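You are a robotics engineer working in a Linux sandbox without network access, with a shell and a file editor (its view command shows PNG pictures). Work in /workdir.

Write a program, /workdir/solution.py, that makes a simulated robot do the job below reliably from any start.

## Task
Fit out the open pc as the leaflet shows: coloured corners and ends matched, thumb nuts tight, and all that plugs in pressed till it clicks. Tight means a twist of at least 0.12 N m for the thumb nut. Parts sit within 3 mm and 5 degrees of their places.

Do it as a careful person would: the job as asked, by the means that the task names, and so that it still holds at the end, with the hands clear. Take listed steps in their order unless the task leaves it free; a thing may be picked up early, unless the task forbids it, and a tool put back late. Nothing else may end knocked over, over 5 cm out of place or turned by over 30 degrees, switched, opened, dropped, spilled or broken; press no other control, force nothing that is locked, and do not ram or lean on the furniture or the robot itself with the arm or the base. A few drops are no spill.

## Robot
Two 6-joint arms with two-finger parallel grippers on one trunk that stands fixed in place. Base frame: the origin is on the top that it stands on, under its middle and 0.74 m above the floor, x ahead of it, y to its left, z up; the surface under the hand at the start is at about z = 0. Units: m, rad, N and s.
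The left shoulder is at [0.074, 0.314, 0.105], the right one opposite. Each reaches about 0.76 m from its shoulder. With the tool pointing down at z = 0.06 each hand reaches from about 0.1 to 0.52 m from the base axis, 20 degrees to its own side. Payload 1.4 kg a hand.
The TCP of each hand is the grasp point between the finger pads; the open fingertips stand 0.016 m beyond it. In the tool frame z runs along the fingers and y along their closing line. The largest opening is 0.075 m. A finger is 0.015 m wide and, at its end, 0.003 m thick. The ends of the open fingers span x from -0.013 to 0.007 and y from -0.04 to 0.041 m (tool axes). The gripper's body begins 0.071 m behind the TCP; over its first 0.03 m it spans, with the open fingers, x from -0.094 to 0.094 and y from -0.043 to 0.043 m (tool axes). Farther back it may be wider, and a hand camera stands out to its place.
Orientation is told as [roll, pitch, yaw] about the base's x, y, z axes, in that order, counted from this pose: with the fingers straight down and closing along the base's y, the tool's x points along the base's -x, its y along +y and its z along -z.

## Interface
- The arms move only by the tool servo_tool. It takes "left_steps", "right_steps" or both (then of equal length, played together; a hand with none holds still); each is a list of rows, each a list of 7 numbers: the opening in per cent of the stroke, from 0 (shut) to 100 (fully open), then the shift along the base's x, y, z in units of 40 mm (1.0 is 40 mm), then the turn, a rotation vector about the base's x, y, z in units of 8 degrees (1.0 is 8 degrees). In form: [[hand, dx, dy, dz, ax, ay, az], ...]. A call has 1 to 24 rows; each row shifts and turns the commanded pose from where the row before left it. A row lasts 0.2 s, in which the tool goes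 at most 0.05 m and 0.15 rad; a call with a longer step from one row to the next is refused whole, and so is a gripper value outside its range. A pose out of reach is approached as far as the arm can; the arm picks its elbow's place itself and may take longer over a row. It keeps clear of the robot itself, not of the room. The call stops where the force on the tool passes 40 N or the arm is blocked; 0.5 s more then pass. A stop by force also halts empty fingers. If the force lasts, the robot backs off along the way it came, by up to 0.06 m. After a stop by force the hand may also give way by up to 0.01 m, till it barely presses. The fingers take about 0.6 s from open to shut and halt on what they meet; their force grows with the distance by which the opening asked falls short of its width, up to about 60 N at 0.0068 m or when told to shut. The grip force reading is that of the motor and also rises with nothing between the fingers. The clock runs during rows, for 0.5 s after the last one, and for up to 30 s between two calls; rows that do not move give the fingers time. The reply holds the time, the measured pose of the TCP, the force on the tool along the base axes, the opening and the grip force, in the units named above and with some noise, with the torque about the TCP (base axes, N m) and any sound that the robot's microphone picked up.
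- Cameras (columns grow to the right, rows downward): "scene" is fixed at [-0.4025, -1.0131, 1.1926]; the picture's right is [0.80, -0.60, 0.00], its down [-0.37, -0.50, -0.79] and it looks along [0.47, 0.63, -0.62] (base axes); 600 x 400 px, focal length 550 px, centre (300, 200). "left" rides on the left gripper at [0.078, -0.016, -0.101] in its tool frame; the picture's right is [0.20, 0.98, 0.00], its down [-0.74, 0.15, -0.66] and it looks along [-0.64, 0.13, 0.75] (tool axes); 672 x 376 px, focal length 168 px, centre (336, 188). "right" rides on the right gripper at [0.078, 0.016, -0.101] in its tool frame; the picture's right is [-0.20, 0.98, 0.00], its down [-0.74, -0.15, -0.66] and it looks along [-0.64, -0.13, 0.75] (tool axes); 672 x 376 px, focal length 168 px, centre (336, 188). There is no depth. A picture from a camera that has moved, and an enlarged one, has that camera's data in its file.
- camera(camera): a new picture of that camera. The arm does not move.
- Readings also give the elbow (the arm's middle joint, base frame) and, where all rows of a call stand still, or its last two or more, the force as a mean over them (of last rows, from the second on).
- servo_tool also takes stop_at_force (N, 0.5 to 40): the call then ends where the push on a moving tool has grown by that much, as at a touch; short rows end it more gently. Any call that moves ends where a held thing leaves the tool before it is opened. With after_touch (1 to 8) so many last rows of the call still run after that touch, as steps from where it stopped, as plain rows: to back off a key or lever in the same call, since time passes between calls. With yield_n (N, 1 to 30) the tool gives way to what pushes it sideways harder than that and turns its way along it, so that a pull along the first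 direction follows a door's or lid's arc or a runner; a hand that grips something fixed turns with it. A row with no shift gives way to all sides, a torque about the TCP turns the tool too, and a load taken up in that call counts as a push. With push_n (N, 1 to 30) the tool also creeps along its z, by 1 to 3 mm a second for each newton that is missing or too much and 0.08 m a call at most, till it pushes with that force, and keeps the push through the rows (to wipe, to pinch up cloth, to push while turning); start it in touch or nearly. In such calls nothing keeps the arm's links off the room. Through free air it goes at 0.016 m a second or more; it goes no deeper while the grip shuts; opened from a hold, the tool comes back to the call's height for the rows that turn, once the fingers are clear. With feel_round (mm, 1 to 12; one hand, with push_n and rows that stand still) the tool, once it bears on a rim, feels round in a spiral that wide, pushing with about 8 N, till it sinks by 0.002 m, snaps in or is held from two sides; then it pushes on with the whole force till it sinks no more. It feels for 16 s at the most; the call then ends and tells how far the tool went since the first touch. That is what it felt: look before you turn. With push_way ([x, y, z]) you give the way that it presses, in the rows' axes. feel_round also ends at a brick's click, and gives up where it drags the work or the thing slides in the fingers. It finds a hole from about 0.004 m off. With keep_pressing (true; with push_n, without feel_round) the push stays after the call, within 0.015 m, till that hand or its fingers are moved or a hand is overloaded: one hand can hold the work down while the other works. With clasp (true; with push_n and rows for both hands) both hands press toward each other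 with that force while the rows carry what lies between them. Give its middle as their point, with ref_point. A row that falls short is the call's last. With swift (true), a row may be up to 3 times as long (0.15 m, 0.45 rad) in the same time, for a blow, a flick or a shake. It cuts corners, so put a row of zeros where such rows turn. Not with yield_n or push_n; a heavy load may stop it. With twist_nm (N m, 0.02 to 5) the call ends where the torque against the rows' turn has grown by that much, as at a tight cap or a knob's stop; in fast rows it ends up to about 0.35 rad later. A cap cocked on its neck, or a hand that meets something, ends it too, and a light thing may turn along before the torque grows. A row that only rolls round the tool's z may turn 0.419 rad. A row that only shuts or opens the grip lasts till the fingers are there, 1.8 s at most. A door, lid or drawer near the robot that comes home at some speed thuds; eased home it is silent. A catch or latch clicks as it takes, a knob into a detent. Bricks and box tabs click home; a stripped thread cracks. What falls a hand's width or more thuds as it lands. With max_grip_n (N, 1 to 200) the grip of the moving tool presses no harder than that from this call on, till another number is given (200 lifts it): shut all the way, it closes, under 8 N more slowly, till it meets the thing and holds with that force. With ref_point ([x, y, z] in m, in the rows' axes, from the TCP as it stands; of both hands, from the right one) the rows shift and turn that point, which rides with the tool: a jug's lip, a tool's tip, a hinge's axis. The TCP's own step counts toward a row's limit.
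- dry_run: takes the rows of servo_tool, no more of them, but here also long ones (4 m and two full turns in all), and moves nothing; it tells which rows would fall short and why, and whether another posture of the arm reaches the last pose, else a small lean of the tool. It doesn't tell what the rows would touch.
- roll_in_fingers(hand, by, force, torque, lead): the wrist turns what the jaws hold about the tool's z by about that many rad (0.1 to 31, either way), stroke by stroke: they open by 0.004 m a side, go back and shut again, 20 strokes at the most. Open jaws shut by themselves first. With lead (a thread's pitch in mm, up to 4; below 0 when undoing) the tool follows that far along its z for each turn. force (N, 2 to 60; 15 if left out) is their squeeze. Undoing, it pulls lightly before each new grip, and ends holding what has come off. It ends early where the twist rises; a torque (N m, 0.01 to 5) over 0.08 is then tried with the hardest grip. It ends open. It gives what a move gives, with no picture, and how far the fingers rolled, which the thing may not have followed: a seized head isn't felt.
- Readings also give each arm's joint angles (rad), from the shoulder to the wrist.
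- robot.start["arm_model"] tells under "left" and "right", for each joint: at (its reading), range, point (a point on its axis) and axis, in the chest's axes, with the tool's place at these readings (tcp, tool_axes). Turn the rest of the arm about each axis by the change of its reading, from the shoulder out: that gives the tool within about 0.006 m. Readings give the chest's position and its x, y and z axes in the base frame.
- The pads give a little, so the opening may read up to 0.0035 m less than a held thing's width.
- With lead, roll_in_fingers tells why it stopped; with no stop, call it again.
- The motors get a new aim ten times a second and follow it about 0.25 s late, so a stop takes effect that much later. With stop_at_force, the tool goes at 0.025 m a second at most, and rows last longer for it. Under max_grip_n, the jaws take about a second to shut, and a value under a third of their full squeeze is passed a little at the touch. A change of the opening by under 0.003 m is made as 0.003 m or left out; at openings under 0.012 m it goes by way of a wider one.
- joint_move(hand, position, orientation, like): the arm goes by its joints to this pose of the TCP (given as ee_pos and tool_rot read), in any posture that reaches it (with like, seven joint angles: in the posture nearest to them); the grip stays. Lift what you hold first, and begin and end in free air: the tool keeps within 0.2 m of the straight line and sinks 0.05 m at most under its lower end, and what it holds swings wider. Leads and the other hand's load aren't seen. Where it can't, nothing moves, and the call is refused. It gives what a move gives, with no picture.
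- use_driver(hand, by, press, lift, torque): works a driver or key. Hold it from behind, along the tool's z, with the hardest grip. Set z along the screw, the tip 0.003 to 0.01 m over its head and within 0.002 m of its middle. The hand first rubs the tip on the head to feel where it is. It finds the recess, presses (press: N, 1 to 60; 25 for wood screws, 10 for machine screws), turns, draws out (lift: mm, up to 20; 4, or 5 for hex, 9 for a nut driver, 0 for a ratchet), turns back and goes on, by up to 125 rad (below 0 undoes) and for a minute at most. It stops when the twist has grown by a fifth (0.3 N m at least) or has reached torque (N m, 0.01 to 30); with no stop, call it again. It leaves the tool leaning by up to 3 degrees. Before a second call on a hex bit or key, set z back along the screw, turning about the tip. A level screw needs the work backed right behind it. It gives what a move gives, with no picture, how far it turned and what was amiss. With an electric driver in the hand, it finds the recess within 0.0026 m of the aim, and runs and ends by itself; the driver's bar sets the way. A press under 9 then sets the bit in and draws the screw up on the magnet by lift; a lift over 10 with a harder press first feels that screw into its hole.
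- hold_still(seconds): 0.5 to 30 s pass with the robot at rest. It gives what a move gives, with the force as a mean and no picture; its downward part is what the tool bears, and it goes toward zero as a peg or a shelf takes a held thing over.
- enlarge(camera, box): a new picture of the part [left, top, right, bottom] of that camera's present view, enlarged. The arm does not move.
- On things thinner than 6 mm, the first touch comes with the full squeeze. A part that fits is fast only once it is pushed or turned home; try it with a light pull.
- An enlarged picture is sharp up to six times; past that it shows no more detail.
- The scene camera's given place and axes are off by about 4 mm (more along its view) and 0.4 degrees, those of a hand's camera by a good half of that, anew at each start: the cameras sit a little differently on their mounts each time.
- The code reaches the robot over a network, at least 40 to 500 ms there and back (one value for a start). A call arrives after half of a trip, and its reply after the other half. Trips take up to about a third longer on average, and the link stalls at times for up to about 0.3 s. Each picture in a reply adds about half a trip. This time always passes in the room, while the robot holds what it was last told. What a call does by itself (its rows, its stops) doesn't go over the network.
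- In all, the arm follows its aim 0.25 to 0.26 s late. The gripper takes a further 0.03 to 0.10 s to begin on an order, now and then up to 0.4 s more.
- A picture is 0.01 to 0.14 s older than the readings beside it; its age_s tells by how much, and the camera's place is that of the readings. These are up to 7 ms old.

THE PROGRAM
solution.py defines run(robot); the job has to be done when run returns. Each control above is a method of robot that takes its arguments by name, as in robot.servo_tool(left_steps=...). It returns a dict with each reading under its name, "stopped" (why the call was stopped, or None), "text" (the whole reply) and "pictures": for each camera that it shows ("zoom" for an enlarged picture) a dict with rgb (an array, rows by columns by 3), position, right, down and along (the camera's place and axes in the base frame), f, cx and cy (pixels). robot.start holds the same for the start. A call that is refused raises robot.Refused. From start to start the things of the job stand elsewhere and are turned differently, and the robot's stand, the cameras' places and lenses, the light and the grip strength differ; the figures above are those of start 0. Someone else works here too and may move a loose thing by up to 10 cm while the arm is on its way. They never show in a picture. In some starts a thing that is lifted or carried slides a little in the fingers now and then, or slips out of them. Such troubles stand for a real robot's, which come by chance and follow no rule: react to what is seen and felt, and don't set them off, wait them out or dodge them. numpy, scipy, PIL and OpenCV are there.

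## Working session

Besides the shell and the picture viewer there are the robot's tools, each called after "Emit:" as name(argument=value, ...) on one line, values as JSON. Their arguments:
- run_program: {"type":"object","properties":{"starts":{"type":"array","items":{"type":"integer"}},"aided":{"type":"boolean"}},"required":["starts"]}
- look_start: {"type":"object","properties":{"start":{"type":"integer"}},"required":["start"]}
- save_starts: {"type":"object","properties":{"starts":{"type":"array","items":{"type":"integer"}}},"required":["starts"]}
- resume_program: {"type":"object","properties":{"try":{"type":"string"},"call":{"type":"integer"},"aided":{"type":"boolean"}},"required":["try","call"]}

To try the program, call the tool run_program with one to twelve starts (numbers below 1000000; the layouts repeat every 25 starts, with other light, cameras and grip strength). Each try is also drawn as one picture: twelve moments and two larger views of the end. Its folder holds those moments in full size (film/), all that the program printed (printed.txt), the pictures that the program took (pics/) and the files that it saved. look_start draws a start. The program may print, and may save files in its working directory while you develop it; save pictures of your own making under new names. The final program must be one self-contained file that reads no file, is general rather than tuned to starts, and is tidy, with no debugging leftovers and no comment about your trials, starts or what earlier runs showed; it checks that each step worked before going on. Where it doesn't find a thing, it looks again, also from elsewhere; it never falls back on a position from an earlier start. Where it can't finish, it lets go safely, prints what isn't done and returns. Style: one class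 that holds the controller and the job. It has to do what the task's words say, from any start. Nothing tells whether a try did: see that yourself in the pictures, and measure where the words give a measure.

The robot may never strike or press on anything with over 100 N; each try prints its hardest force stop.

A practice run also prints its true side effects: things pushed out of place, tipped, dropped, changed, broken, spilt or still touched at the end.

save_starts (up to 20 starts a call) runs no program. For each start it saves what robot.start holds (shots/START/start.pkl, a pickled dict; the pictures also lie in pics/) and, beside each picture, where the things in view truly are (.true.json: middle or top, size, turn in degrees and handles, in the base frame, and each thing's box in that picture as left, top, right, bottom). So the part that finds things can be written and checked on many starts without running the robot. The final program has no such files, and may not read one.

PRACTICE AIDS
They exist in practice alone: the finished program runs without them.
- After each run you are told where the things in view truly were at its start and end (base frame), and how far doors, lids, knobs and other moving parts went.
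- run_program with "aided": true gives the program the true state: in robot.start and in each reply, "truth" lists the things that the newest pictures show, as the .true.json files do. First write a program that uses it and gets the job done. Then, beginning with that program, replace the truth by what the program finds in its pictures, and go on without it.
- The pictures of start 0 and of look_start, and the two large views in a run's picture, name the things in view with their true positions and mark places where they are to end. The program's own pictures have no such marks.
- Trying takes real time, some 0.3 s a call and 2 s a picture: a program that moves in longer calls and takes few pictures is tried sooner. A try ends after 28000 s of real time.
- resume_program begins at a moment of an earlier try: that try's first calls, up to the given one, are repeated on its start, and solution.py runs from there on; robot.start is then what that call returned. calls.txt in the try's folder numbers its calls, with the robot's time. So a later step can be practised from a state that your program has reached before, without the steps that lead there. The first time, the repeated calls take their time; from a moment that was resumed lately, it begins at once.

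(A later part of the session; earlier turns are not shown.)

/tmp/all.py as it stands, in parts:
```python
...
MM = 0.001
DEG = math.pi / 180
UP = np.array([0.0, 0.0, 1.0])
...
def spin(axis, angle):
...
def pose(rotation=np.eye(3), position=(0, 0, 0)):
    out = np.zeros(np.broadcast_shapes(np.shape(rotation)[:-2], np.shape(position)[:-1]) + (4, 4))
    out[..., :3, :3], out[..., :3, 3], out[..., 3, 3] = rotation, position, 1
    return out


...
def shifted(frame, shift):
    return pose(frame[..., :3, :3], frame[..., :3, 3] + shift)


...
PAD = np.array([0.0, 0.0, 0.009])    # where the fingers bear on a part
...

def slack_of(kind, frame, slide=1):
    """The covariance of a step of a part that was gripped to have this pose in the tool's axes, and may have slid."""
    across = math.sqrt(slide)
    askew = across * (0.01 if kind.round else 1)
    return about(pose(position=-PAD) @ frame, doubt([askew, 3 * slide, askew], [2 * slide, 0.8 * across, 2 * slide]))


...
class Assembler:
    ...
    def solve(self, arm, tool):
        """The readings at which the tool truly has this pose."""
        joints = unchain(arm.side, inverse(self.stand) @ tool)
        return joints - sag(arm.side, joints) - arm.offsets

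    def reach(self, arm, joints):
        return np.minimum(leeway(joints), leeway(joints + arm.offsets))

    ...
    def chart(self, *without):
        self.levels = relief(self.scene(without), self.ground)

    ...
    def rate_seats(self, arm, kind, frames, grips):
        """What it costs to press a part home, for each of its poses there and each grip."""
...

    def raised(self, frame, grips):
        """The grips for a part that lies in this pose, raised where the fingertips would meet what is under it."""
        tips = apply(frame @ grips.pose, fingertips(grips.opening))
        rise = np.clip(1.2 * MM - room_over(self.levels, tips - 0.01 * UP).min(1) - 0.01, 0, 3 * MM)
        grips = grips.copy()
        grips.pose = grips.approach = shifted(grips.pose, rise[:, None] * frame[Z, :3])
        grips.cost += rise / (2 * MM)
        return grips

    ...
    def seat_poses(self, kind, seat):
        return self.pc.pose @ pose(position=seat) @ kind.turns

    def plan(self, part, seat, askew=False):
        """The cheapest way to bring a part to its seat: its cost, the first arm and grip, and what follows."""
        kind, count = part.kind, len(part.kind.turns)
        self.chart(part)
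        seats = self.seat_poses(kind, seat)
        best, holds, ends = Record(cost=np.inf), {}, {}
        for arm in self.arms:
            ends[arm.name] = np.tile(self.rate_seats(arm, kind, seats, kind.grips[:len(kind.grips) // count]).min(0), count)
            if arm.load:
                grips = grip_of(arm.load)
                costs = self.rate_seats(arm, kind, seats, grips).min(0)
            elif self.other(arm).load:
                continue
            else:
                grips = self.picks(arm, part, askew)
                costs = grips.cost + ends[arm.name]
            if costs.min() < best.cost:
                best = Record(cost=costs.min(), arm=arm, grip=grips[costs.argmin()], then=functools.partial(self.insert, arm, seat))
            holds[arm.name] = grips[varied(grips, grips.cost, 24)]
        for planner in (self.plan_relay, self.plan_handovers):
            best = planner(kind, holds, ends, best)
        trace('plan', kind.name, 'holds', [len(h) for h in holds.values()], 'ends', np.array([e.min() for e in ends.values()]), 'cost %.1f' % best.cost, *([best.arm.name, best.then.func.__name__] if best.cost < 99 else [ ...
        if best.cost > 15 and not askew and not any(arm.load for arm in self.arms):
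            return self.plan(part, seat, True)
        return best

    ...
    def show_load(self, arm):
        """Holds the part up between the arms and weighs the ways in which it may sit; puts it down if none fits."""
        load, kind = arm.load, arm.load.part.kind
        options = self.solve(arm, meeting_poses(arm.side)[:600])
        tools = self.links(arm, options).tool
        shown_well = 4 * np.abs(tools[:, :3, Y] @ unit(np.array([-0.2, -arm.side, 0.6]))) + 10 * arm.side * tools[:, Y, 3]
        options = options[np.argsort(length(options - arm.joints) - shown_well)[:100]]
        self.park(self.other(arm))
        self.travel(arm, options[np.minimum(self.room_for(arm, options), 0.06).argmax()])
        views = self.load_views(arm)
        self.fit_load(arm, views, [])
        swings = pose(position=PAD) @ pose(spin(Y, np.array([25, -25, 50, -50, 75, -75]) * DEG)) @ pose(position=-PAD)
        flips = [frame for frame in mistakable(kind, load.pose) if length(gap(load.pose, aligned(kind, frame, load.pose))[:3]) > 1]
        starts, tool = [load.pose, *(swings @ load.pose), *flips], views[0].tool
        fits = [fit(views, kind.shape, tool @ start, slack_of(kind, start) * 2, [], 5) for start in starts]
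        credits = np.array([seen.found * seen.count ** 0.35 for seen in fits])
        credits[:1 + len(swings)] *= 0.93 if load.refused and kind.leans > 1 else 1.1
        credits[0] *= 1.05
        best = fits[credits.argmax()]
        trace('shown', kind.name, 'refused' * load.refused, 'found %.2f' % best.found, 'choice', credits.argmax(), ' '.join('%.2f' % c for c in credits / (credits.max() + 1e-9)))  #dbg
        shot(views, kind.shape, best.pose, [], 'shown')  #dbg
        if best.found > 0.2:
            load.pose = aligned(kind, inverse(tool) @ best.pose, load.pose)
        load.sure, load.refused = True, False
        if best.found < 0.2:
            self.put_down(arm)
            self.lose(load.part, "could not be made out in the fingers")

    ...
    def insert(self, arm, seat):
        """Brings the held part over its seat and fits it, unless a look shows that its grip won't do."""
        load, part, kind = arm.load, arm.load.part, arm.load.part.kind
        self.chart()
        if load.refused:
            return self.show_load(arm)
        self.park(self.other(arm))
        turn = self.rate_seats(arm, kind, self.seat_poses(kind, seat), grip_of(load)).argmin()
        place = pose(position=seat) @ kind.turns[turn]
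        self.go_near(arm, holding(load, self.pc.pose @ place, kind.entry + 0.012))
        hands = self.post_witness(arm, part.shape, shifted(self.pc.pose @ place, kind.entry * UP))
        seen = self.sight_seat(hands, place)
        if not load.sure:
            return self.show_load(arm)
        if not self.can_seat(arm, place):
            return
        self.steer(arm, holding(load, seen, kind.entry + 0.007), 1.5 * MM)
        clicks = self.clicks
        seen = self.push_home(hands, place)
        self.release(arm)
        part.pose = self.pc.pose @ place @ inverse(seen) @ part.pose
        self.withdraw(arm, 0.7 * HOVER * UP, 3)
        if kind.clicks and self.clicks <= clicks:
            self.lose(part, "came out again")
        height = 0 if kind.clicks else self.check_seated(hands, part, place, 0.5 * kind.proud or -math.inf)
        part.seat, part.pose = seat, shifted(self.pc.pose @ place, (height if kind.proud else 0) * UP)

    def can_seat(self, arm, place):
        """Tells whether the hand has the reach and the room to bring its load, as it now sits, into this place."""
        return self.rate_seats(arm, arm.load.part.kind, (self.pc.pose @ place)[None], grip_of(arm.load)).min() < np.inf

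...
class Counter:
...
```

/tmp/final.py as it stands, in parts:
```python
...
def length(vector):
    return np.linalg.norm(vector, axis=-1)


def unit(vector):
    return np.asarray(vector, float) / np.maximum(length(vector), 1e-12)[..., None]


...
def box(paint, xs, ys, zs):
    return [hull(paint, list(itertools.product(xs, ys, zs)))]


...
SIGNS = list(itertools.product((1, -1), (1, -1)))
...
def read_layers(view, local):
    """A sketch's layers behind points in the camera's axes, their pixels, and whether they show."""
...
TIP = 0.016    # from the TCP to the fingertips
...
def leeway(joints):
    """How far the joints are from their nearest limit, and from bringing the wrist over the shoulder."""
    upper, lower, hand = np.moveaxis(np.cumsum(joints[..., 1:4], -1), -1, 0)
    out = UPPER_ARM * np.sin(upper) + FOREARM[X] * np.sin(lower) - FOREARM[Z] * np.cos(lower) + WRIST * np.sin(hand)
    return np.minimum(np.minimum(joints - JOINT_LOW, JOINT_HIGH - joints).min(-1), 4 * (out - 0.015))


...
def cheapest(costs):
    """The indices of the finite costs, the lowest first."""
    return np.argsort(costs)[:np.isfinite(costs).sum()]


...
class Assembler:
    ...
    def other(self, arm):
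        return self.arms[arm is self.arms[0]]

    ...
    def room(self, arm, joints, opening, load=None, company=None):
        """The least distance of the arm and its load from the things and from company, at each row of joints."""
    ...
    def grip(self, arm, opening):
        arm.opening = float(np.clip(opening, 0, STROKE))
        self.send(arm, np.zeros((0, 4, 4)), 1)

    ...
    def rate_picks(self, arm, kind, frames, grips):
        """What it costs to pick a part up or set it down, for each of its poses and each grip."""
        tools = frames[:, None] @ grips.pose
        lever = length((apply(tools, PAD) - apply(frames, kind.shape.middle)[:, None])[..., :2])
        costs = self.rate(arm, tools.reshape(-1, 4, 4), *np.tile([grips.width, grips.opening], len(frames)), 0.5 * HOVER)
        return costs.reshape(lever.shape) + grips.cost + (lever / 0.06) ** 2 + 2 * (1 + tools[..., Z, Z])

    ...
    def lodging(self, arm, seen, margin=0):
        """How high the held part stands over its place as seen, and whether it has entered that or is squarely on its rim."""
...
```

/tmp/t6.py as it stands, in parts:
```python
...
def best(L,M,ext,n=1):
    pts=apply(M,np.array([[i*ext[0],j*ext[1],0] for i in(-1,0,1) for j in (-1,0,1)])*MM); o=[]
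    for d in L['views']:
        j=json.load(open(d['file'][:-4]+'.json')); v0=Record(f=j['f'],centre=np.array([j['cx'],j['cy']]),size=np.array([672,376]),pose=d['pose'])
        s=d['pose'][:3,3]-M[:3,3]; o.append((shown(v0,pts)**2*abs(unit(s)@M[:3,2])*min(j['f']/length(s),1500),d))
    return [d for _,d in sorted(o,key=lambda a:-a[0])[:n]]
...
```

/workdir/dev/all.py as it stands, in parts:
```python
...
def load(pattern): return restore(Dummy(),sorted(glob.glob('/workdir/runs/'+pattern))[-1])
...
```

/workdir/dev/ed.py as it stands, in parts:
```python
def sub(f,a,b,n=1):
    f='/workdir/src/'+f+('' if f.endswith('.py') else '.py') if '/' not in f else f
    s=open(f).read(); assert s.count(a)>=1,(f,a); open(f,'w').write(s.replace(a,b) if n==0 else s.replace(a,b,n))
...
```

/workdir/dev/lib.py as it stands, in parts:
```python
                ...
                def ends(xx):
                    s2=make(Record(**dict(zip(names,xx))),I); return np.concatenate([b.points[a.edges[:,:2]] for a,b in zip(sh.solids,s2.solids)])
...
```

```bash
cd /workdir && cat > /tmp/k1.py <<'E'
exec(open('/workdir/dev/all.py').read())
for pat,j in (('058_start79/state_0292*',2),('058_start72/state_0212*',2),('058_start66/state_*after_2_0*',1),('058_start73/state_*after_2_0*',1)):
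    a=load(pat); k=a.kinds[2]; seat=k.seats[j]; a.chart(); seats=a.seat_poses(k,seat); n=len(k.turns)
    G=k.grips[:len(k.grips)//n]
    for arm in a.arms:
        c=a.rate_seats(arm,k,seats,G); print(pat,arm.name,len(G),n)
        for g in np.argsort(c.min(0))[:5]:
            if not np.isfinite(c[:,g].min()): continue
            row=[]
            for sw,dz in ((-6,0),(-3,0),(0,0),(3,0),(6,0),(0,2),(0,4)):
                gg=G[[g]].copy(); gg.pose=gg.pose@pose(position=PAD)@pose(spin(Y,sw*DEG),[0,0,dz*MM])@pose(position=-PAD)
                row.append(a.rate_seats(arm,k,seats,gg).min())
            t=seats[c[:,g].argmin()]@G.pose[g]
            print('  ',g,'tilt %.0f'%(math.acos(-t[Z,Z])/DEG),np.array(row),'turns ok',np.isfinite(c[:,g]).sum(),'ease %.2f %.2f'%(a.reach(arm,a.solve(arm,t)),a.reach(arm,a.solve(arm,shifted(t,.0225*UP)))))
E
python3 /tmp/k1.py; grep -n "def kind" -A32 src/c_models.py | cut -c1-170; grep -n "def reach" -A6 src/*.py | cut -c1-170; grep -n "def leeway" -A8 src/*.py | cut -c1-170
```

```text
058_start79/state_0292* left 230 8
   73 tilt 7 [0.4 0.4 0.4 0.4 0.4 0.4 0.4] turns ok 5 ease 0.49 0.40
   23 tilt 8 [0.4 0.4 0.4 0.4 0.4 0.4 0.4] turns ok 5 ease 0.49 0.40
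   74 tilt 15 [0.4 0.4 0.4 0.4 0.4 0.4 0.4] turns ok 5 ease 0.62 0.53
   22 tilt 15 [0.4 0.4 0.4 0.4 0.4 0.4 0.4] turns ok 5 ease 0.62 0.53
   24 tilt 0 [0.4 0.4 0.4 0.5 0.5 0.4 0.4] turns ok 5 ease 0.36 0.28
058_start79/state_0292* right 230 8
   17 tilt 52 [inf inf 2.  1.9 2.2 2.3 2.2] turns ok 1 ease 0.28 0.14
   79 tilt 52 [inf inf 2.  1.9 2.2 2.3 2.2] turns ok 1 ease 0.28 0.14
058_start72/state_0212* left 230 8
   73 tilt 7 [0.4 0.4 0.4 0.4 0.4 0.4 0.4] turns ok 5 ease 0.49 0.40
   23 tilt 8 [0.4 0.4 0.4 0.4 0.4 0.4 0.4] turns ok 5 ease 0.49 0.40
   74 tilt 15 [0.5 0.4 0.4 0.4 0.4 0.5 0.5] turns ok 5 ease 0.61 0.52
   22 tilt 15 [0.5 0.4 0.4 0.4 0.4 0.5 0.5] turns ok 5 ease 0.61 0.52
   24 tilt 0 [0.4 0.4 0.4 0.5 0.5 0.4 0.4] turns ok 5 ease 0.36 0.27
058_start72/state_0212* right 230 8
   17 tilt 52 [inf 3.7 1.9 1.7 1.9 1.8 1.9] turns ok 1 ease 0.42 0.32
   79 tilt 52 [inf 3.7 1.9 1.7 1.9 1.8 1.9] turns ok 1 ease 0.42 0.32
   18 tilt 45 [1.6 1.9 2.4 inf inf 3.7 inf] turns ok 1 ease 0.23 0.06
   78 tilt 45 [1.6 1.9 2.4 inf inf 3.7 inf] turns ok 1 ease 0.23 0.06
058_start66/state_*after_2_0* left 230 8
   23 tilt 8 [0.4 0.4 0.4 0.5 0.5 0.5 0.5] turns ok 5 ease 0.32 0.23
   73 tilt 7 [0.4 0.4 0.4 0.5 0.5 0.5 0.5] turns ok 5 ease 0.32 0.23
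   74 tilt 15 [0.5 0.5 0.4 0.4 0.4 0.5 0.5] turns ok 5 ease 0.42 0.34
   22 tilt 15 [0.5 0.5 0.4 0.4 0.4 0.5 0.5] turns ok 5 ease 0.42 0.34
   75 tilt 22 [0.6 0.6 0.5 0.5 0.4 0.5 0.6] turns ok 4 ease 0.53 0.44
058_start66/state_*after_2_0* right 230 8
058_start73/state_*after_2_0* left 230 8
   76 tilt 30 [1.1 1.1 0.9 1.5 0.8 0.9 1.2] turns ok 4 ease 0.88 0.79
   21 tilt 23 [1.2 0.7 1.  0.8 1.1 1.2 0.8] turns ok 4 ease 0.61 0.52
   20 tilt 30 [1.4 0.9 0.9 0.8 0.8 0.9 1. ] turns ok 4 ease 0.88 0.79
   22 tilt 15 [0.5 0.5 0.8 0.8 0.9 1.3 1. ] turns ok 4 ease 0.40 0.31
   74 tilt 15 [0.7 0.9 1.  0.6 0.7 0.8 1.3] turns ok 4 ease 0.43 0.34
058_start73/state_*after_2_0* right 230 8
   19 tilt 38 [1.4 1.4 1.3 1.7 2.  1.6 1.5] turns ok 3 ease 0.45 0.33
   18 tilt 45 [1.6 1.7 1.4 1.1 1.6 1.6 1.9] turns ok 3 ease 0.68 0.61
   77 tilt 38 [1.6 1.4 1.3 1.3 1.8 1.3 1.7] turns ok 3 ease 0.39 0.26
   76 tilt 30 [1.2 1.9 2.2 1.8 inf 2.2 inf] turns ok 1 ease 0.47 0.34
   78 tilt 45 [2.2 1.4 1.4 1.5 1.6 1.7 1.7] turns ok 3 ease 0.64 0.55
146:def kind(name, shape, marks, seats=(), sites=(), entry=0, symmetry=1, doubles=(), heights=(0, 8), rests=(0,),
147-         stands=False, base=None, force=6, clicks=False, proud=0, snug=math.inf):
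148-    """A kind of thing.
149-
150-    marks are the paints by which it is spotted, doubles the quarter turns after which it looks much
151-    the same, heights those of what it may rest on and rests its leans about y there. It enters its
152-    seats in the PC, or on another part as its base, over entry mm, in any of symmetry turns, and is
153-    pressed with up to force N; a nut then stands proud mm over its seat. It jams where it enters
154-    more than snug mm off along its x. One that stands can be set down."""
155-    turns = pose(spin(Z, np.arange(symmetry) * 2 * math.pi / symmetry))
156-    usual = spin(Y, np.array(rests) * DEG)
157-    return Record(name=name, shape=shape, marks=marks, seats=np.array(seats) * MM, entry=entry * MM, turns=turns,
158-                  skin=skin(shape.solids, 5 * MM), grips=grips_of(shape, sites, turns), doubles=doubles, heights=heights,
159-                  rests=usual, usual=usual, leans=int(any(rests)), stands=stands, base=base,
160-                  force=force, clicks=clicks, proud=proud * MM, snug=snug * MM, slant=(12 if proud else 4) * DEG,
161-                  round=symmetry > 4)
162-
163-
164-def tumbled(kind):
165-    """The same kind of thing after a fall: it may lie on any side, and in the PC as well."""
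166-    sides = np.r_[kind.rests, spin(Y, np.array([0, 90, -90, 180]) * DEG), spin(X, np.array([90, -90]) * DEG)]
167-    return kind if kind.leans > 1 else Record(**{**vars(kind), "rests": sides, "leans": 2, "heights": (0, 0, 8, 12, 20, 30)})
168-
169-
170-@functools.lru_cache(1)
171-def part_kinds():
172-    """The parts in the leaflet's order."""
173-    return [
174-        kind("processor", processor_shape(), ["yellow"], [(*SOCKET, 19)],
175-             [site(0, 0, 0.8, axis, 37.6, depth) for axis in (X, Y) for depth in (2.5, 4.5)]
176-             + [site(x, y, 2.4, Z, 4.7, 4, 2) for x, y in ((11, 0), (-11, 0), (0, 11), (0, -11))],
177-             entry=3, doubles=(1, 2, 3), heights=(20,), stands=True),
178-        kind("large heat sink", large_sink_shape(), ["metal"], [(*SOCKET, 24)],
src/g_robot.py:72:    def reach(self, arm, joints):
src/g_robot.py-73-        return np.minimum(leeway(joints), leeway(joints + arm.offsets))
src/g_robot.py-74-
src/g_robot.py-75-    def displaced(self, arm, tool, shifts):
src/g_robot.py-76-        """The readings that carry the pads from this pose by each shift; the hand turns where a joint is at its limit."""
src/g_robot.py-77-        start, tools = self.solve(arm, tool), shifted(tool, shifts)
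src/g_robot.py-78-        low = np.minimum(JOINT_LOW + 0.03 - np.minimum(arm.offsets, 0), start)
src/e_arm.py:72:def leeway(joints):
src/e_arm.py-73-    """How far the joints are from their nearest limit, and from bringing the wrist over the shoulder."""
src/e_arm.py-74-    upper, lower, hand = np.moveaxis(np.cumsum(joints[..., 1:4], -1), -1, 0)
src/e_arm.py-75-    out = UPPER_ARM * np.sin(upper) + FOREARM[X] * np.sin(lower) - FOREARM[Z] * np.cos(lower) + WRIST * np.sin(hand)
src/e_arm.py-76-    return np.minimum(np.minimum(joints - JOINT_LOW, JOINT_HIGH - joints).min(-1), 4 * (out - 0.015))
src/e_arm.py-77-
src/e_arm.py-78-
src/e_arm.py-79-def read_pose(reply, hand):
src/e_arm.py-80-    rotation = Rotation.from_euler("xyz", reply[hand + "_tool_rot"]).as_matrix() @ DOWNWARD
```

```bash
cd /workdir && python3 - <<'E'
import glob,re,collections
C=collections.Counter(); N=collections.Counter()
for f in sorted(glob.glob('runs/0[45][678]_start*/log.txt')):
    prev=None; cnt=collections.Counter(); step=None
    for l in open(f):
        if l.startswith('=='): step=l.strip(); prev=None; N[step[7:]]+=1
        if l.startswith('Trying'): prev=None
        m=re.match(r'\[\d+\] plan (.*?) holds \[1\] .* cost (\S+) ?(\w+)? ?(\w+)?',l)
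        if m:
            if prev=='insert' and m.group(4)!='insert': C[m.group(1)]+=1; cnt[step]+=1
            prev=m.group(4)
    for s,c in cnt.items():
        if c>1: print(f,s,c)
print(C,N)
E
```

```text
runs/046_start72/log.txt == 2.2 thumb nut 2
runs/047_start82/log.txt == 6.0 memory module 2
runs/058_start72/log.txt == 2.2 thumb nut 2
runs/058_start79/log.txt == 2.2 thumb nut 2
Counter({'thumb nut': 16, 'memory module': 3, 'small heat sink': 2, 'processor': 2, 'large heat sink': 1}) Counter({'thumb nut': 199, 'memory module': 62, 'disk drive': 55, 'processor': 53, 'large heat sink': 53, 'network card': 31, 'red cooler fan': 24, 'small heat sink': 24, 'case fan': 24, 'graphics card': 24, ' power supply': 24})
```

```bash
cd /workdir && python3 - <<'E'
import sys; sys.path.insert(0,'dev')
from ed import *
sub('j_plan','''    def raised(self, frame, grips):''','''    def rate_ends(self, arm, kind, seats):
        """What it costs to seat a part in each of its grips; more where a round one has no room to swing in them."""
        grips = kind.grips[:len(kind.grips) // len(kind.turns)]
        costs = self.rate_seats(arm, kind, seats, grips).min(0)
        usable = np.isfinite(costs)
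        for swing in (-4 * DEG, 4 * DEG) if kind.round and usable.any() else ():
            swung = grips[usable]
            swung.pose = swung.pose @ about_pad(spin(Y, swing))
            costs[usable] += 5 * np.isinf(self.rate_seats(arm, kind, seats, swung).min(0))
        return np.tile(costs, len(kind.turns))

    def raised(self, frame, grips):''')
sub('j_plan','''        kind, count = part.kind, len(part.kind.turns)
        self.chart(part)
        seats = self.seat_poses(kind, seat)
''','''        self.chart(part)
        kind, seats = part.kind, self.seat_poses(part.kind, seat)
''')
sub('j_plan','''np.tile(self.rate_seats(arm, kind, seats, kind.grips[:len(kind.grips) // count]).min(0), count)''','''self.rate_ends(arm, kind, seats)''')
sub('f_plan','''def slack_of(''','''def about_pad(turn):
    """A turn about the point between the finger pads, as a pose in the tool's axes."""
    return pose(position=PAD) @ pose(turn) @ pose(position=-PAD)


def slack_of(''')
sub('l_look','''pose(position=PAD) @ pose(spin(Y, np.array([25, -25, 50, -50, 75, -75]) * DEG)) @ pose(position=-PAD)''','''about_pad(spin(Y, np.array([25, -25, 50, -50, 75, -75]) * DEG))''')
sub('m_hand','''        if not self.can_seat(arm, place):
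            return
''','''        if not self.can_seat(arm, place):
            return self.setbacks.append(self.attempt)
''')
E
grep -n "count" src/j_plan.py | cut -c1-120
cat > /tmp/k2.py <<'E'
exec(open('/workdir/dev/all.py').read())
for pat,j in (('058_start79/state_0292*',2),('058_start72/state_0212*',2),('058_start66/state_*after_2_0*',1),('058_start73/state_*after_2_0*',1),('058_start69/state_*after_1_0*',0),('058_start80/state_*after_2_2*',3)):
    a=load(pat); k=a.kinds[2]; seat=k.seats[j]; a.setbacks=[]; print(pat)
    for p in a.things:
        if p.kind and p.kind.name==k.name and p.seat is None and p.pose is not None:
            t=time.time(); a.plan(p,seat); print('   %.1f s'%(time.time()-t))
E
python3 /tmp/k2.py | paste - - | cut -c1-200; cat final.sh; ./final.sh /tmp/final.py; awk 'length>120' /tmp/final.py | wc -l; awk '{print length}' /tmp/final.py | sort -n | tail -3
```

```text
170:        count, other = 30000, self.other(arm)
171:        spots = self.random.normal(point * [1, 1, 0], [0.05, 0.05, 0], (count, 3))
173:        turns = axes_from(self.random.normal([0, 0, -1], [0.6, 0.6, 0], (count, 3)), self.random.normal(size=(count,
189:    def free_spots(self, radius, count, least=5 * MM):
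197:            if len(spots) < count and all(length(place - spot) > 0.04 for spot in spots):
058_start79/state_0292*	[292] plan thumb nut holds [0, 6] ends [0.4 7. ] cost 7.1 right hand_over
   0.7 s	[292] plan thumb nut holds [5, 6] ends [0.4 7. ] cost 6.9 right hand_over
   0.6 s	058_start72/state_0212*
[212] plan thumb nut holds [2, 2] ends [0.4 6.9] cost 4.9 left insert	   0.3 s
[212] plan thumb nut holds [0, 6] ends [0.4 6.9] cost 7.0 right hand_over	   0.4 s
058_start66/state_*after_2_0*	[151] plan thumb nut holds [1, 0] ends [0.4 inf] cost 11.4 left hand_over
   0.8 s	[151] plan thumb nut holds [4, 0] ends [0.4 inf] cost 11.7 left hand_over
   0.7 s	[151] plan thumb nut holds [24, 18] ends [0.4 inf] cost 5.4 right hand_over
   0.5 s	058_start73/state_*after_2_0*
[204] plan thumb nut holds [16, 4] ends [0.4 1.1] cost 6.8 left hand_over	   0.3 s
[204] plan thumb nut holds [5, 16] ends [0.4 1.1] cost 5.8 right hand_over	   0.5 s
[204] plan thumb nut holds [0, 4] ends [0.4 1.1] cost 6.4 right hand_over	   0.3 s
058_start69/state_*after_1_0*	[115] plan thumb nut holds [0, 0] ends [0.5 1. ] cost inf
[115] plan thumb nut holds [2, 1] ends [0.5 1. ] cost 9.3 right hand_over	   2.3 s
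[115] plan thumb nut holds [0, 5] ends [0.5 1. ] cost 6.0 right hand_over	   0.4 s
[115] plan thumb nut holds [3, 4] ends [0.5 1. ] cost 3.8 left insert	   0.3 s
[115] plan thumb nut holds [13, 15] ends [0.5 1. ] cost 1.8 right insert	   0.4 s
058_start80/state_*after_2_2*	[359] plan thumb nut holds [0, 0] ends [0.4 0.5] cost inf
[359] plan thumb nut holds [3, 7] ends [0.4 0.5] cost 10.0 left hand_over	   2.4 s
#!/bin/sh
cd /workdir; cat src/*.py | grep -v '#dbg$' > ${1:-solution.py}; python3 -m py_compile ${1:-solution.py}
69
133
137
137
```

```bash
cd /workdir && cp -r src /tmp/src_pre && cat > /tmp/wrap.py <<'E'
import glob,tokenize,io,ast
W=120
def candidates(lines,i):
    """break positions in line i: (col of next token, depth, kind, indent)"""
    src=''.join(lines); out=[]; stack=[]
    pre='class A:\n' if src.lstrip('\n').startswith(' ') else ''
    toks=list(tokenize.generate_tokens(io.StringIO(pre+src).readline)); row=i+1+bool(pre)
    for a,b in zip(toks,toks[1:]):
        if a.type==tokenize.OP and a.string in '([{': stack.append(a.end)
        if a.type==tokenize.OP and a.string in ')]}': stack.pop()
        if a.end[0]==row==b.start[0] and stack and b.start[1]>a.end[1]:
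            k=0 if b.string in('for',) else 1 if a.string==',' else 1.2 if b.string in('if','else','and','or') else 1.5 if b.string in('&','|','+','-') and lines[i][b.end[1]]==' ' else None
            if k is not None: out.append((b.start[1],len(stack),k,stack[-1][1]))
    return out
left=[]
for f in sorted(glob.glob('src/*.py')):
    L=open(f).readlines(); i=0
    while i<len(L):
        l=L[i].rstrip('\n')
        if len(l)>W and not l.endswith('#dbg'):
            c=[x for x in candidates(L,i) if x[0]<=W+1 and x[3]+len(l)-x[0]<=W and len(l)-x[0]>8 and x[0]-x[3]>12]
            if c:
                x=min(c,key=lambda x:(x[1],x[2],abs((x[0]-x[3])-(len(l)-x[0]))))
                L[i:i+1]=[l[:x[0]].rstrip()+'\n',' '*x[3]+l[x[0]:]+'\n']
            else: left.append((f,i+1,l))
        i+=1
    open(f,'w').writelines(L)
for f,n,l in left: print(f[4:-3],n,l.strip())
E
python3 /tmp/wrap.py; diff -r /tmp/src_pre src | grep '^>' | cut -c3-
```

```text
g_robot 76 """The readings that carry the pads from this pose by each shift; the hand turns where a joint is at its limit."""
j_plan 5 """What it costs to have the hand at each of these poses, to work its fingers there and to lift it from there."""
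j_plan 144 """The cheapest way to slide a part, under the shut fingertips or before them, to where it is easy to pick up."""
j_plan 177 """The tool's pose, close over the bare board or floor near a point, from which a shut hand can hold the PC down."""
k_work 53 """Bears the held part on a rim and feels round till it sinks in; the command leads so that the hand keeps its tilt."""
k_work 62 """Presses the held part down ever harder, and with a force aside, till more clicks are heard or the force is at its most."""
l_look 8 """Brings the other hand to where its camera sees a shape from the side; gives a list of the hands that see it."""
l_look 30 """Tells from close by where a resting part is; gives its pose as this hand sees it, or None where it lies far off."""
l_look 210 """Looks at a part that was let go in its place, in doubt again from two new sides; gives its height over that."""
m_hand 217 """How high the held part stands over its place as seen, and whether it has entered that or is squarely on its rim."""
m_hand 229 """Lowers the held part till it touches, allowing for how it has drifted on that way before; gives its lodging."""
m_hand 344 """Grips a nut, turns it through these poses and goes back open; gives the angle and whether the twist stopped it."""
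        solids=solids, low=low, high=high, middle=(low + high) / 2,
                  foot=points[points[:, Z] < low[Z] + 7 * MM] * [1, 1, 0],
    return body(box("green", (-18.8, 18.8), (-18.8, 18.8), (0, 2))
                + box("metal", (-17.4, 17.4), (-17.4, 17.4), (2, 4.7))
    solids += box("purple", (-13.4, -0.8), (-61.3, 48.1), (7.5, 60.2)) + box("metal", (-14.8, 3.3),
                                                                             (66.5, 67.7), (6.7, 64.7))
    solids += box("green", (-9.2, -0.8), (-26.8, 13.7), (8.7, 52.1)) + box("metal", (-14.8, 3.3),
                                                                           (40.3, 41.5), (6.7, 56.7))
                  skin=skin(shape.solids, 5 * MM),
                  grips=grips_of(shape, sites, turns), doubles=doubles, heights=heights,
    return kind if kind.leans > 1 else Record(**{**vars(kind), "rests": sides, "leans": 2,
                                                 "heights": (0, 0, 8, 12, 20, 30)})
             [site(0, 0, 8, Y, 56, 4), site(-19, 0, 8, Y, 56, 4, 1),
              site(19, 0, 8, Y, 56, 4, 1), site(21, 21, 7.5, Z, 15, 6, 2)],
             [site(-6.25, y, 46, X, 14.1, 9) for y in (0, -22, 22, -48)]
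             + [site(-6.25, y, 20, X, 14.1, 7, 1) for y in (-40, 30)]
             + [site(-3, y, 33.55, Z, 53.9, 5) for y in (-54, 54)]
             + [site(-8, 67.1, z, Y, 1.2, 4, 6) for z in (20, 36, 52)],
             [site(x, 0, 58, Y, 9.4, 10) for x in (0, -16, 16, -32, 32)]
             + [site(x, 0, 24, Y, 9.4, 10) for x in (-30, 0, 30)]
             + [site(x, 0, 66, Y, 9.4, 6, 1) for x in (-42, 42)]
             + [site(x, 0, 39.45, Z, 69.3, 3.5, 3) for x in (-12, -36)],
             + [site(x, 0, 12, Y, 50, 8, 1) for x in (0, -25, 25)]
             + [site(x, 12, 27.5, Z, 55, 8, 1) for x in (0, -25, 25)],
    paints = cv2.resize(np.uint8(hit.paint.reshape(pixels.shape[:2])),
                        tuple(view.size), interpolation=cv2.INTER_NEAREST)
    pixels = local[..., :2] / np.maximum(local[..., 2:],
                                         np.float32(1e-3)) * np.float32(view.f) + np.float32(view.centre)
    corners = apply(frames, shape.middle
                    + 0.3 * (shape.high - shape.low) * [[1, 1, 1], [1, -1, 1], [-1, 1, 1], [-1, -1, 1]])
        worth[k] = read_layers(view, local)[2].mean(1) * np.minimum(view.f / np.abs(local[:, 0, Z]) / 600,
                                                                    1) * (0.4 + steep)
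        sides, index = np.unique(((inverse(seen)[:, :3, 3] - shape.middle) @ DIRECTIONS.T).argmax(1),
                                 return_inverse=True)
        eyes, ways = hints(views, PAINT_NAMES.index(paint), allowed, random,
                           tries * max(kind.leans, 1) // len(kind.marks))
        lean = random.normal(size=(len(eyes), 3)) * random.choice([(0,), (0.12,), (0.05, 0.15, 0.45)][kind.leans],
                                                                  (len(eyes), 1))
    worth = [unhidden(view, points) ** 2 * min(1.5, view.f / length(middle - view.pose[:3, 3]) / 1000)
             for view in views]
    return Record(pose=frame, found=found / weight, count=count / weight,
                  merit=found / weight * math.sqrt(max(look, 0)))
        grids.append((np.float32(low) * MM, np.float32(step) * MM,
                      np.array([room_beside(solids, row) for row in points])))
            room = np.minimum(*[room_to_hand(apply(inverse(tools), points), place.width + spare)
                                for spare in (2 * MM, 2 * SLACK)])
    fields = [("pose", float, (4, 4)), ("width", float), ("cost", float),
              ("approach", float, (4, 4)), ("opening", float)]
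    return np.array(SIGNS) @ np.eye(3)[:2] * np.stack(np.broadcast_arrays(0.006, np.divide(openings, 2), 0),
                                                      -1)[..., None, :] + TIP * UP
            reply = self.note(self.robot.servo_tool(**{arm.name + "_steps": rows[first:first + 24].tolist()},
                                                    **options))
        passable = (leeway(joints) > min(leeway(joints[0]), 0)
                    - 0.01) & (room > min(2 * room[0], room[0], 5 * MM) - 2 * MM)
        worth = np.minimum(room, 0.02) - 0.05 * (3 * length(shifts)
                                                 - 2 * shifts[:, Z] * ~shifts[:, :2].any(1)) - 0.02 * turned
        return ([(fingers_shape(round(arm.width, 4)), tool),
                 (hand_shape(other.side, round(other.width, 4)), theirs.tool)]
            options = self.viewpoints(arm, np.tile(self.pc.pose[:3, 3], (4000, 1)),
                                      (0.18, max(0.3, distance - 0.1)))[:200]
                            self.scene(), 3, 60) for x in np.linspace(-0.03, 0.03, 4)
                        for y in np.linspace(-0.04, 0.04, 5)),
        told = [level(part.pose @ inverse(home)) for part in self.present() if part.kind
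                for home in homes_of(holder, part)]
        stages = [(around(0.12), 4), (around(0.25), 6)] * (part.last is not None) + [(cluttered, 6),
                                                                                     (self.workable, 12)]
        near = [3 * np.exp(-(length(joints - tried) / 0.4) ** 2)
                for who, tried in filter(None, self.setbacks) if who is arm]
        costs = self.rate(arm, tools.reshape(-1, 4, 4),
                          *np.tile([grips.width, grips.opening], len(frames)), 0.5 * HOVER)
                best = Record(cost=costs.min(), arm=arm, grip=grips[costs.argmin()],
                              then=functools.partial(self.insert, arm, seat))
        picks = [self.rate_picks(arm, part.kind, frames, grips)
                 for arm in self.arms] if len(kept) else np.zeros((2, 0, 4))
        nearer = np.where(remote(frames) < remote(part.pose) - 0.02, 40 * remote(frames),
                          np.inf) if remote(part.pose) > 0.55 else np.inf
        turns = axes_from(self.random.normal([0, 0, -1], [0.8, 0.8, 0], (20000, 3)),
                          self.random.normal(size=(20000, 3)))
            for tip, shift in [(rear, shifts[k] + 6 * MM * way),
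                               (top, shifts[k])][:(2 - rolls) * (onward[k] + 2 < best.cost)]:
                        costs[left] += self.rate(arm, shifted(tools[left], share * shift),
                                                 *np.zeros((2, left.sum())), 0.01) / 4
        turns = axes_from(self.random.normal([0, 0, -1], [0.6, 0.6, 0], (count, 3)),
                          self.random.normal(size=(count, 3)))
        disc = np.array([spin(Z, angle)[:, X] * r for angle in np.arange(0, 6.28, 0.3)
                         for r in np.arange(0, radius, 0.006)])
                costs = self.rate_picks(arm, kind, spots,
                                        self.raised(spots[0], kind.grips[chosen])) + ends[arm.name][chosen]
                    best = Record(cost=costs.min(), arm=arm, grip=grips[k],
                                  then=functools.partial(self.set_down, arm, spots[spot]))
        gives, takes = (self.solve(arm, np.stack([own, own @ BACK], 1))
                        for arm, own in ((giver, tools), (taker, theirs)))
        for k in cheapest(np.where(ease > 0.08, 0.6 * tools[:, Z, 3] - np.minimum(ease, 0.3) + 0.05 * doubts,
                                   np.inf))[:80]:
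            if self.room(giver, gives[k], held.width, load).min() > 0.025 < self.room(taker, takes[k],
                                                                                      grip.width).min():
                posed = lambda arm, joints, width: Record(**{**vars(arm), "joints": joints,
                                                             "load": None, "width": width})
                       self.room(taker, takes[k], grip.width, None,
                                 posed(giver, gives[k, 0], held.width)).min()) > 2 * MM:
        shown_well = 4 * np.abs(tools[:, :3, Y] @ unit(np.array([-0.2, -arm.side,
                                                                 0.6]))) + 10 * arm.side * tools[:, Y, 3]
        flips = [frame for frame in mistakable(kind, load.pose)
                 if length(gap(load.pose, aligned(kind, frame, load.pose))[:3]) > 1]
        points = np.r_[apply(part.pose, part.shape.skin),
                       apply(self.pc.pose @ place, np.c_[0.05 * np.array(SIGNS), np.zeros(4)])]
        shaky = 10 * (np.arange(turns.shape[1]) >= len(part.kind.rests)) + 60 * np.ptp(points[:turns.shape[1],
                                                                                              :, Z], axis=1)
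            costs = self.rate(arm, self.pc.pose @ pose(position=nut.seat) @ grips,
                              np.full(36, 0.016), np.full(36, 0.033), 0.02)
        back = self.solve(arm, shifted(tools[reached::-1],
                                       np.minimum(np.arange(reached, -1, -1), 2)[:, None] * MM * UP))
            if part.pose is None and (part.last is not None
                                      or all(p.pose is None or p.seat is not None for p in parts)):
```

```bash
cd /workdir && cat > /tmp/tidy.py <<'E'
import sys,glob,re
def fix(old,new):
    pat=r'\s+'.join(map(re.escape,old.split()))
    hits=[(f,m) for f in glob.glob('src/*.py') for m in re.finditer(pat,open(f).read())]
    assert len(hits)==1,(len(hits),old)
    f,m=hits[0]; s=open(f).read(); start=s.rfind('\n',0,m.start())+1; ind=re.match(' *',s[start:]).group()
    open(f,'w').write(s[:m.start()]+new.replace('\n','\n'+ind)+s[m.end():])
fix('''solids += box("purple", (-13.4, -0.8), (-61.3, 48.1), (7.5, 60.2)) + box("metal", (-14.8, 3.3), (66.5, 67.7), (6.7, 64.7))''',
'''solids += box("purple", (-13.4, -0.8), (-61.3, 48.1), (7.5, 60.2))
solids += box("metal", (-14.8, 3.3), (66.5, 67.7), (6.7, 64.7))''')
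fix('''solids += box("green", (-9.2, -0.8), (-26.8, 13.7), (8.7, 52.1)) + box("metal", (-14.8, 3.3), (40.3, 41.5), (6.7, 56.7))''',
'''solids += box("green", (-9.2, -0.8), (-26.8, 13.7), (8.7, 52.1))
solids += box("metal", (-14.8, 3.3), (40.3, 41.5), (6.7, 56.7))''')
fix('''return kind if kind.leans > 1 else Record(**{**vars(kind), "rests": sides, "leans": 2, "heights": (0, 0, 8, 12, 20, 30)})''',
'''fallen = {"rests": sides, "leans": 2, "heights": (0, 0, 8, 12, 20, 30)}
return kind if kind.leans > 1 else Record(**{**vars(kind), **fallen})''')
fix('''pixels = local[..., :2] / np.maximum(local[..., 2:], np.float32(1e-3)) * np.float32(view.f) + np.float32(view.centre)''',
'''pixels = (local[..., :2] / np.maximum(local[..., 2:], np.float32(1e-3)) * np.float32(view.f)
          + np.float32(view.centre))''')
fix('''worth[k] = read_layers(view, local)[2].mean(1) * np.minimum(view.f / np.abs(local[:, 0, Z]) / 600, 1) * (0.4 + steep)''',
'''worth[k] = (read_layers(view, local)[2].mean(1) * np.minimum(view.f / np.abs(local[:, 0, Z]) / 600, 1)
            * (0.4 + steep))''')
fix('''lean = random.normal(size=(len(eyes), 3)) * random.choice([(0,), (0.12,), (0.05, 0.15, 0.45)][kind.leans], (len(eyes), 1))''',
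'''spreads = [(0,), (0.12,), (0.05, 0.15, 0.45)][kind.leans]
lean = random.normal(size=(len(eyes), 3)) * random.choice(spreads, (len(eyes), 1))''')
fix('''return np.array(SIGNS) @ np.eye(3)[:2] * np.stack(np.broadcast_arrays(0.006, np.divide(openings, 2), 0), -1)[..., None, :] + TIP * UP''',
'''halves = np.stack(np.broadcast_arrays(0.006, np.divide(openings, 2), 0), -1)
return np.array(SIGNS) @ np.eye(3)[:2] * halves[..., None, :] + TIP * UP''')
fix('''passable = (leeway(joints) > min(leeway(joints[0]), 0) - 0.01) & (room > min(2 * room[0], room[0], 5 * MM) - 2 * MM)''',
'''passable = leeway(joints) > min(leeway(joints[0]), 0) - 0.01
passable &= room > min(2 * room[0], room[0], 5 * MM) - 2 * MM''')
fix('''worth = np.minimum(room, 0.02) - 0.05 * (3 * length(shifts) - 2 * shifts[:, Z] * ~shifts[:, :2].any(1)) - 0.02 * turned''',
'''detours = 3 * length(shifts) - 2 * shifts[:, Z] * ~shifts[:, :2].any(1)
worth = np.minimum(room, 0.02) - 0.05 * detours - 0.02 * turned''')
fix('''stages = [(around(0.12), 4), (around(0.25), 6)] * (part.last is not None) + [(cluttered, 6), (self.workable, 12)]''',
'''stages = [(around(0.12), 4), (around(0.25), 6)] * (part.last is not None)
stages += [(cluttered, 6), (self.workable, 12)]''')
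fix('''picks = [self.rate_picks(arm, part.kind, frames, grips) for arm in self.arms] if len(kept) else np.zeros((2, 0, 4))''',
'''picks = ([self.rate_picks(arm, part.kind, frames, grips) for arm in self.arms] if len(kept)
         else np.zeros((2, 0, 4)))''')
fix('''nearer = np.where(remote(frames) < remote(part.pose) - 0.02, 40 * remote(frames), np.inf) if remote(part.pose) > 0.55 else np.inf''',
'''nearer = np.where(0.55 < remote(part.pose) and remote(frames) < remote(part.pose) - 0.02,
                  40 * remote(frames), np.inf)''')
fix('''for tip, shift in [(rear, shifts[k] + 6 * MM * way), (top, shifts[k])][:(2 - rolls) * (onward[k] + 2 < best.cost)]:''',
'''touches = [(rear, shifts[k] + 6 * MM * way), (top, shifts[k])]
for tip, shift in touches[:(2 - rolls) * (onward[k] + 2 < best.cost)]:''')
fix('''costs = self.rate_picks(arm, kind, spots, self.raised(spots[0], kind.grips[chosen])) + ends[arm.name][chosen]''',
'''grips = self.raised(spots[0], kind.grips[chosen])
costs = self.rate_picks(arm, kind, spots, grips) + ends[arm.name][chosen]''')
fix('''for k in cheapest(np.where(ease > 0.08, 0.6 * tools[:, Z, 3] - np.minimum(ease, 0.3) + 0.05 * doubts, np.inf))[:80]:''',
'''costs = np.where(ease > 0.08, 0.6 * tools[:, Z, 3] - np.minimum(ease, 0.3) + 0.05 * doubts, np.inf)
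posed = lambda arm, joints, width: Record(**{**vars(arm), "joints": joints, "load": None, "width": width})
for k in cheapest(costs)[:80]:''')
fix('''if self.room(giver, gives[k], held.width, load).min() > 0.025 < self.room(taker, takes[k], grip.width).min():
 posed = lambda arm, joints, width: Record(**{**vars(arm), "joints": joints, "load": None, "width": width})
 if min(self.room(giver, gives[k], held.width, None, posed(taker, takes[k, 0], grip.width)).min(),
 self.room(taker, takes[k], grip.width, None, posed(giver, gives[k, 0], held.width)).min()) > 2 * MM:
 return gives[k, 0]''',
'''giving, taking = (giver, gives[k], held.width), (taker, takes[k], grip.width)
if (self.room(*giving, load).min() > 0.025 and self.room(*taking).min() > 0.025
        and self.room(*giving, None, posed(taker, takes[k, 0], grip.width)).min() > 2 * MM
        and self.room(*taking, None, posed(giver, gives[k, 0], held.width)).min() > 2 * MM):
    return gives[k, 0]''')
fix('''shown_well = 4 * np.abs(tools[:, :3, Y] @ unit(np.array([-0.2, -arm.side, 0.6]))) + 10 * arm.side * tools[:, Y, 3]''',
'''sight = unit(np.array([-0.2, -arm.side, 0.6]))
shown_well = 4 * np.abs(tools[:, :3, Y] @ sight) + 10 * arm.side * tools[:, Y, 3]''')
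fix('''shaky = 10 * (np.arange(turns.shape[1]) >= len(part.kind.rests)) + 60 * np.ptp(points[:turns.shape[1], :, Z], axis=1)''',
'''count = turns.shape[1]
shaky = 10 * (np.arange(count) >= len(part.kind.rests)) + 60 * np.ptp(points[:count, :, Z], axis=1)''')
fix('''if part.pose is None and (part.last is not None or all(p.pose is None or p.seat is not None for p in parts)):''',
'''none_loose = all(other.pose is None or other.seat is not None for other in parts)
if part.pose is None and (part.last is not None or none_loose):''')
for a,b in [
("The readings that carry the pads from this pose by each shift; the hand turns where a joint is at its limit.","The readings that carry the pads from this pose by each shift; the hand turns at a joint's limit."),
("What it costs to have the hand at each of these poses, to work its fingers there and to lift it from there.","What it costs to have the hand at each of these poses, to work its fingers there and to lift it."),
("The cheapest way to slide a part, under the shut fingertips or before them, to where it is easy to pick up.","The cheapest way to slide a part, under or before the shut fingertips, to where it is easy to pick up."),
("The tool's pose, close over the bare board or floor near a point, from which a shut hand can hold the PC down.","The pose, close over bare board or floor near a point, from which a shut hand can hold the PC down."),
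("Bears the held part on a rim and feels round till it sinks in; the command leads so that the hand keeps its tilt.","Bears the held part on a rim and feels round till it sinks in; the command leads to keep the tilt."),
("Presses the held part down ever harder, and with a force aside, till more clicks are heard or the force is at its most.","Presses the held part down ever harder, and with a force aside, up to a new click or the most force."),
("Brings the other hand to where its camera sees a shape from the side; gives a list of the hands that see it.","Brings the other hand to where its camera sees a shape from the side; gives the hands that see it."),
("Tells from close by where a resting part is; gives its pose as this hand sees it, or None where it lies far off.","Tells from close by where a resting part is; gives its pose as this hand sees it, or None if far off."),
("Looks at a part that was let go in its place, in doubt again from two new sides; gives its height over that.","Looks at a part that was let go in its place, in doubt again from new sides; gives its height there."),
("How high the held part stands over its place as seen, and whether it has entered that or is squarely on its rim.","How high the held part stands over its place, and whether it has entered that or is square on its rim."),
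("Lowers the held part till it touches, allowing for how it has drifted on that way before; gives its lodging.","Lowers the held part till it touches, allowing for how it has drifted before; gives its lodging."),
("Grips a nut, turns it through these poses and goes back open; gives the angle and whether the twist stopped it.","Grips a nut, turns it through these poses and goes back open; gives the angle and whether it is tight."),
]: fix(a,b)
E
python3 /tmp/tidy.py; ./final.sh /tmp/final.py; awk 'length>120' /tmp/final.py; grep -n "solids=solids, low=low" -B2 -A4 /tmp/final.py; grep -n "skin=skin(shape.solids, 5" -B1 -A5 /tmp/final.py; grep -n "for y in np.linspace(-0.04, 0.04, 5)" -B3 -A2 /tmp/final.py; grep -n "def easier_places" -A24 /tmp/final.py | tail -9; grep -n "def plan_relay" -A24 /tmp/final.py | tail -18
```

```text
184-    bulk = [hull("any", points / MM)]
185-    return Record(
186:        solids=solids, low=low, high=high, middle=(low + high) / 2,
187-                  foot=points[points[:, Z] < low[Z] + 7 * MM] * [1, 1, 0],
188-        templates={}, bulk=bulk, skin=skin(bulk, max(6 * MM, length(high - low) / 16)),
189-        ends=np.concatenate([s.points[s.edges[:, :2]] for s in solids]),
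190-        normals=np.concatenate([s.planes[s.edges[:, 2:], :3] for s in solids]),
360-    return Record(name=name, shape=shape, marks=marks, seats=np.array(seats) * MM, entry=entry * MM, turns=turns,
361:                  skin=skin(shape.solids, 5 * MM),
362-                  grips=grips_of(shape, sites, turns), doubles=doubles, heights=heights,
363-                  rests=usual, usual=usual, leans=int(any(rests)), stands=stands, base=base,
364-                  force=force, clicks=clicks, proud=proud * MM, snug=snug * MM, slant=(12 if proud else 4) * DEG,
365-                  round=symmetry > 4)
366-
1939-            best = sorted(views, key=lambda view: -shown(view, foot))[:8]
1940-            seen = max((fit(best, shape, guess @ pose(position=[x, y, 0]), doubt([0.2, 0.5, 1.2], [7, 9, 0.3]),
1941-                            self.scene(), 3, 60) for x in np.linspace(-0.03, 0.03, 4)
1942:                        for y in np.linspace(-0.04, 0.04, 5)),
1943-                       key=lambda result: result.found)
1944-            self.things.append(Record(kind=None, shape=shape, seat=None,
2192-        nearer = np.where(0.55 < remote(part.pose) and remote(frames) < remote(part.pose) - 0.02,
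2193-                          40 * remote(frames), np.inf)
2194-        picks = np.sort(np.hstack(picks))[:, :4]
2195-        return shifts[kept], costs[kept] + np.minimum(np.minimum(picks, picks[:, :1] + 4).mean(1), nearer)
2196-
2197-    def plan_shove(self, part):
2198-        """The cheapest way to slide a part, under or before the shut fingertips, to where it is easy to pick up."""
2199-        self.chart(part)
2200-        middle, points = apply(part.pose, part.shape.middle), apply(part.pose, part.shape.skin)
2271-        for arm in self.arms if len(spots) else []:
2272-            chosen = varied(kind.grips, ends[arm.name][:len(kind.grips) // len(kind.turns)], 8)
2273-            if len(chosen):
2274-                grips = self.raised(spots[0], kind.grips[chosen])
2275-                costs = self.rate_picks(arm, kind, spots, grips) + ends[arm.name][chosen]
2276-                onward = np.minimum(onward, costs.min(1))
2277-        for arm in self.arms if len(spots) else []:
2278-            grips = holds.get(arm.name, [])[:12]
2279-            if len(grips):
2280-                costs = self.rate_picks(arm, kind, spots, grips) + onward[:, None] + REGRIP
2281-                spot, k = np.unravel_index(costs.argmin(), costs.shape)
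2282-                if costs.min() < best.cost:
2283-                    best = Record(cost=costs.min(), arm=arm, grip=grips[k],
2284-                                  then=functools.partial(self.set_down, arm, spots[spot]))
2285-        return best
2286-
2287-    def plan_handovers(self, kind, holds, ends, best):
2288-        """The best plan, or a cheaper one in which the hands pass the part to each other once or more."""
```

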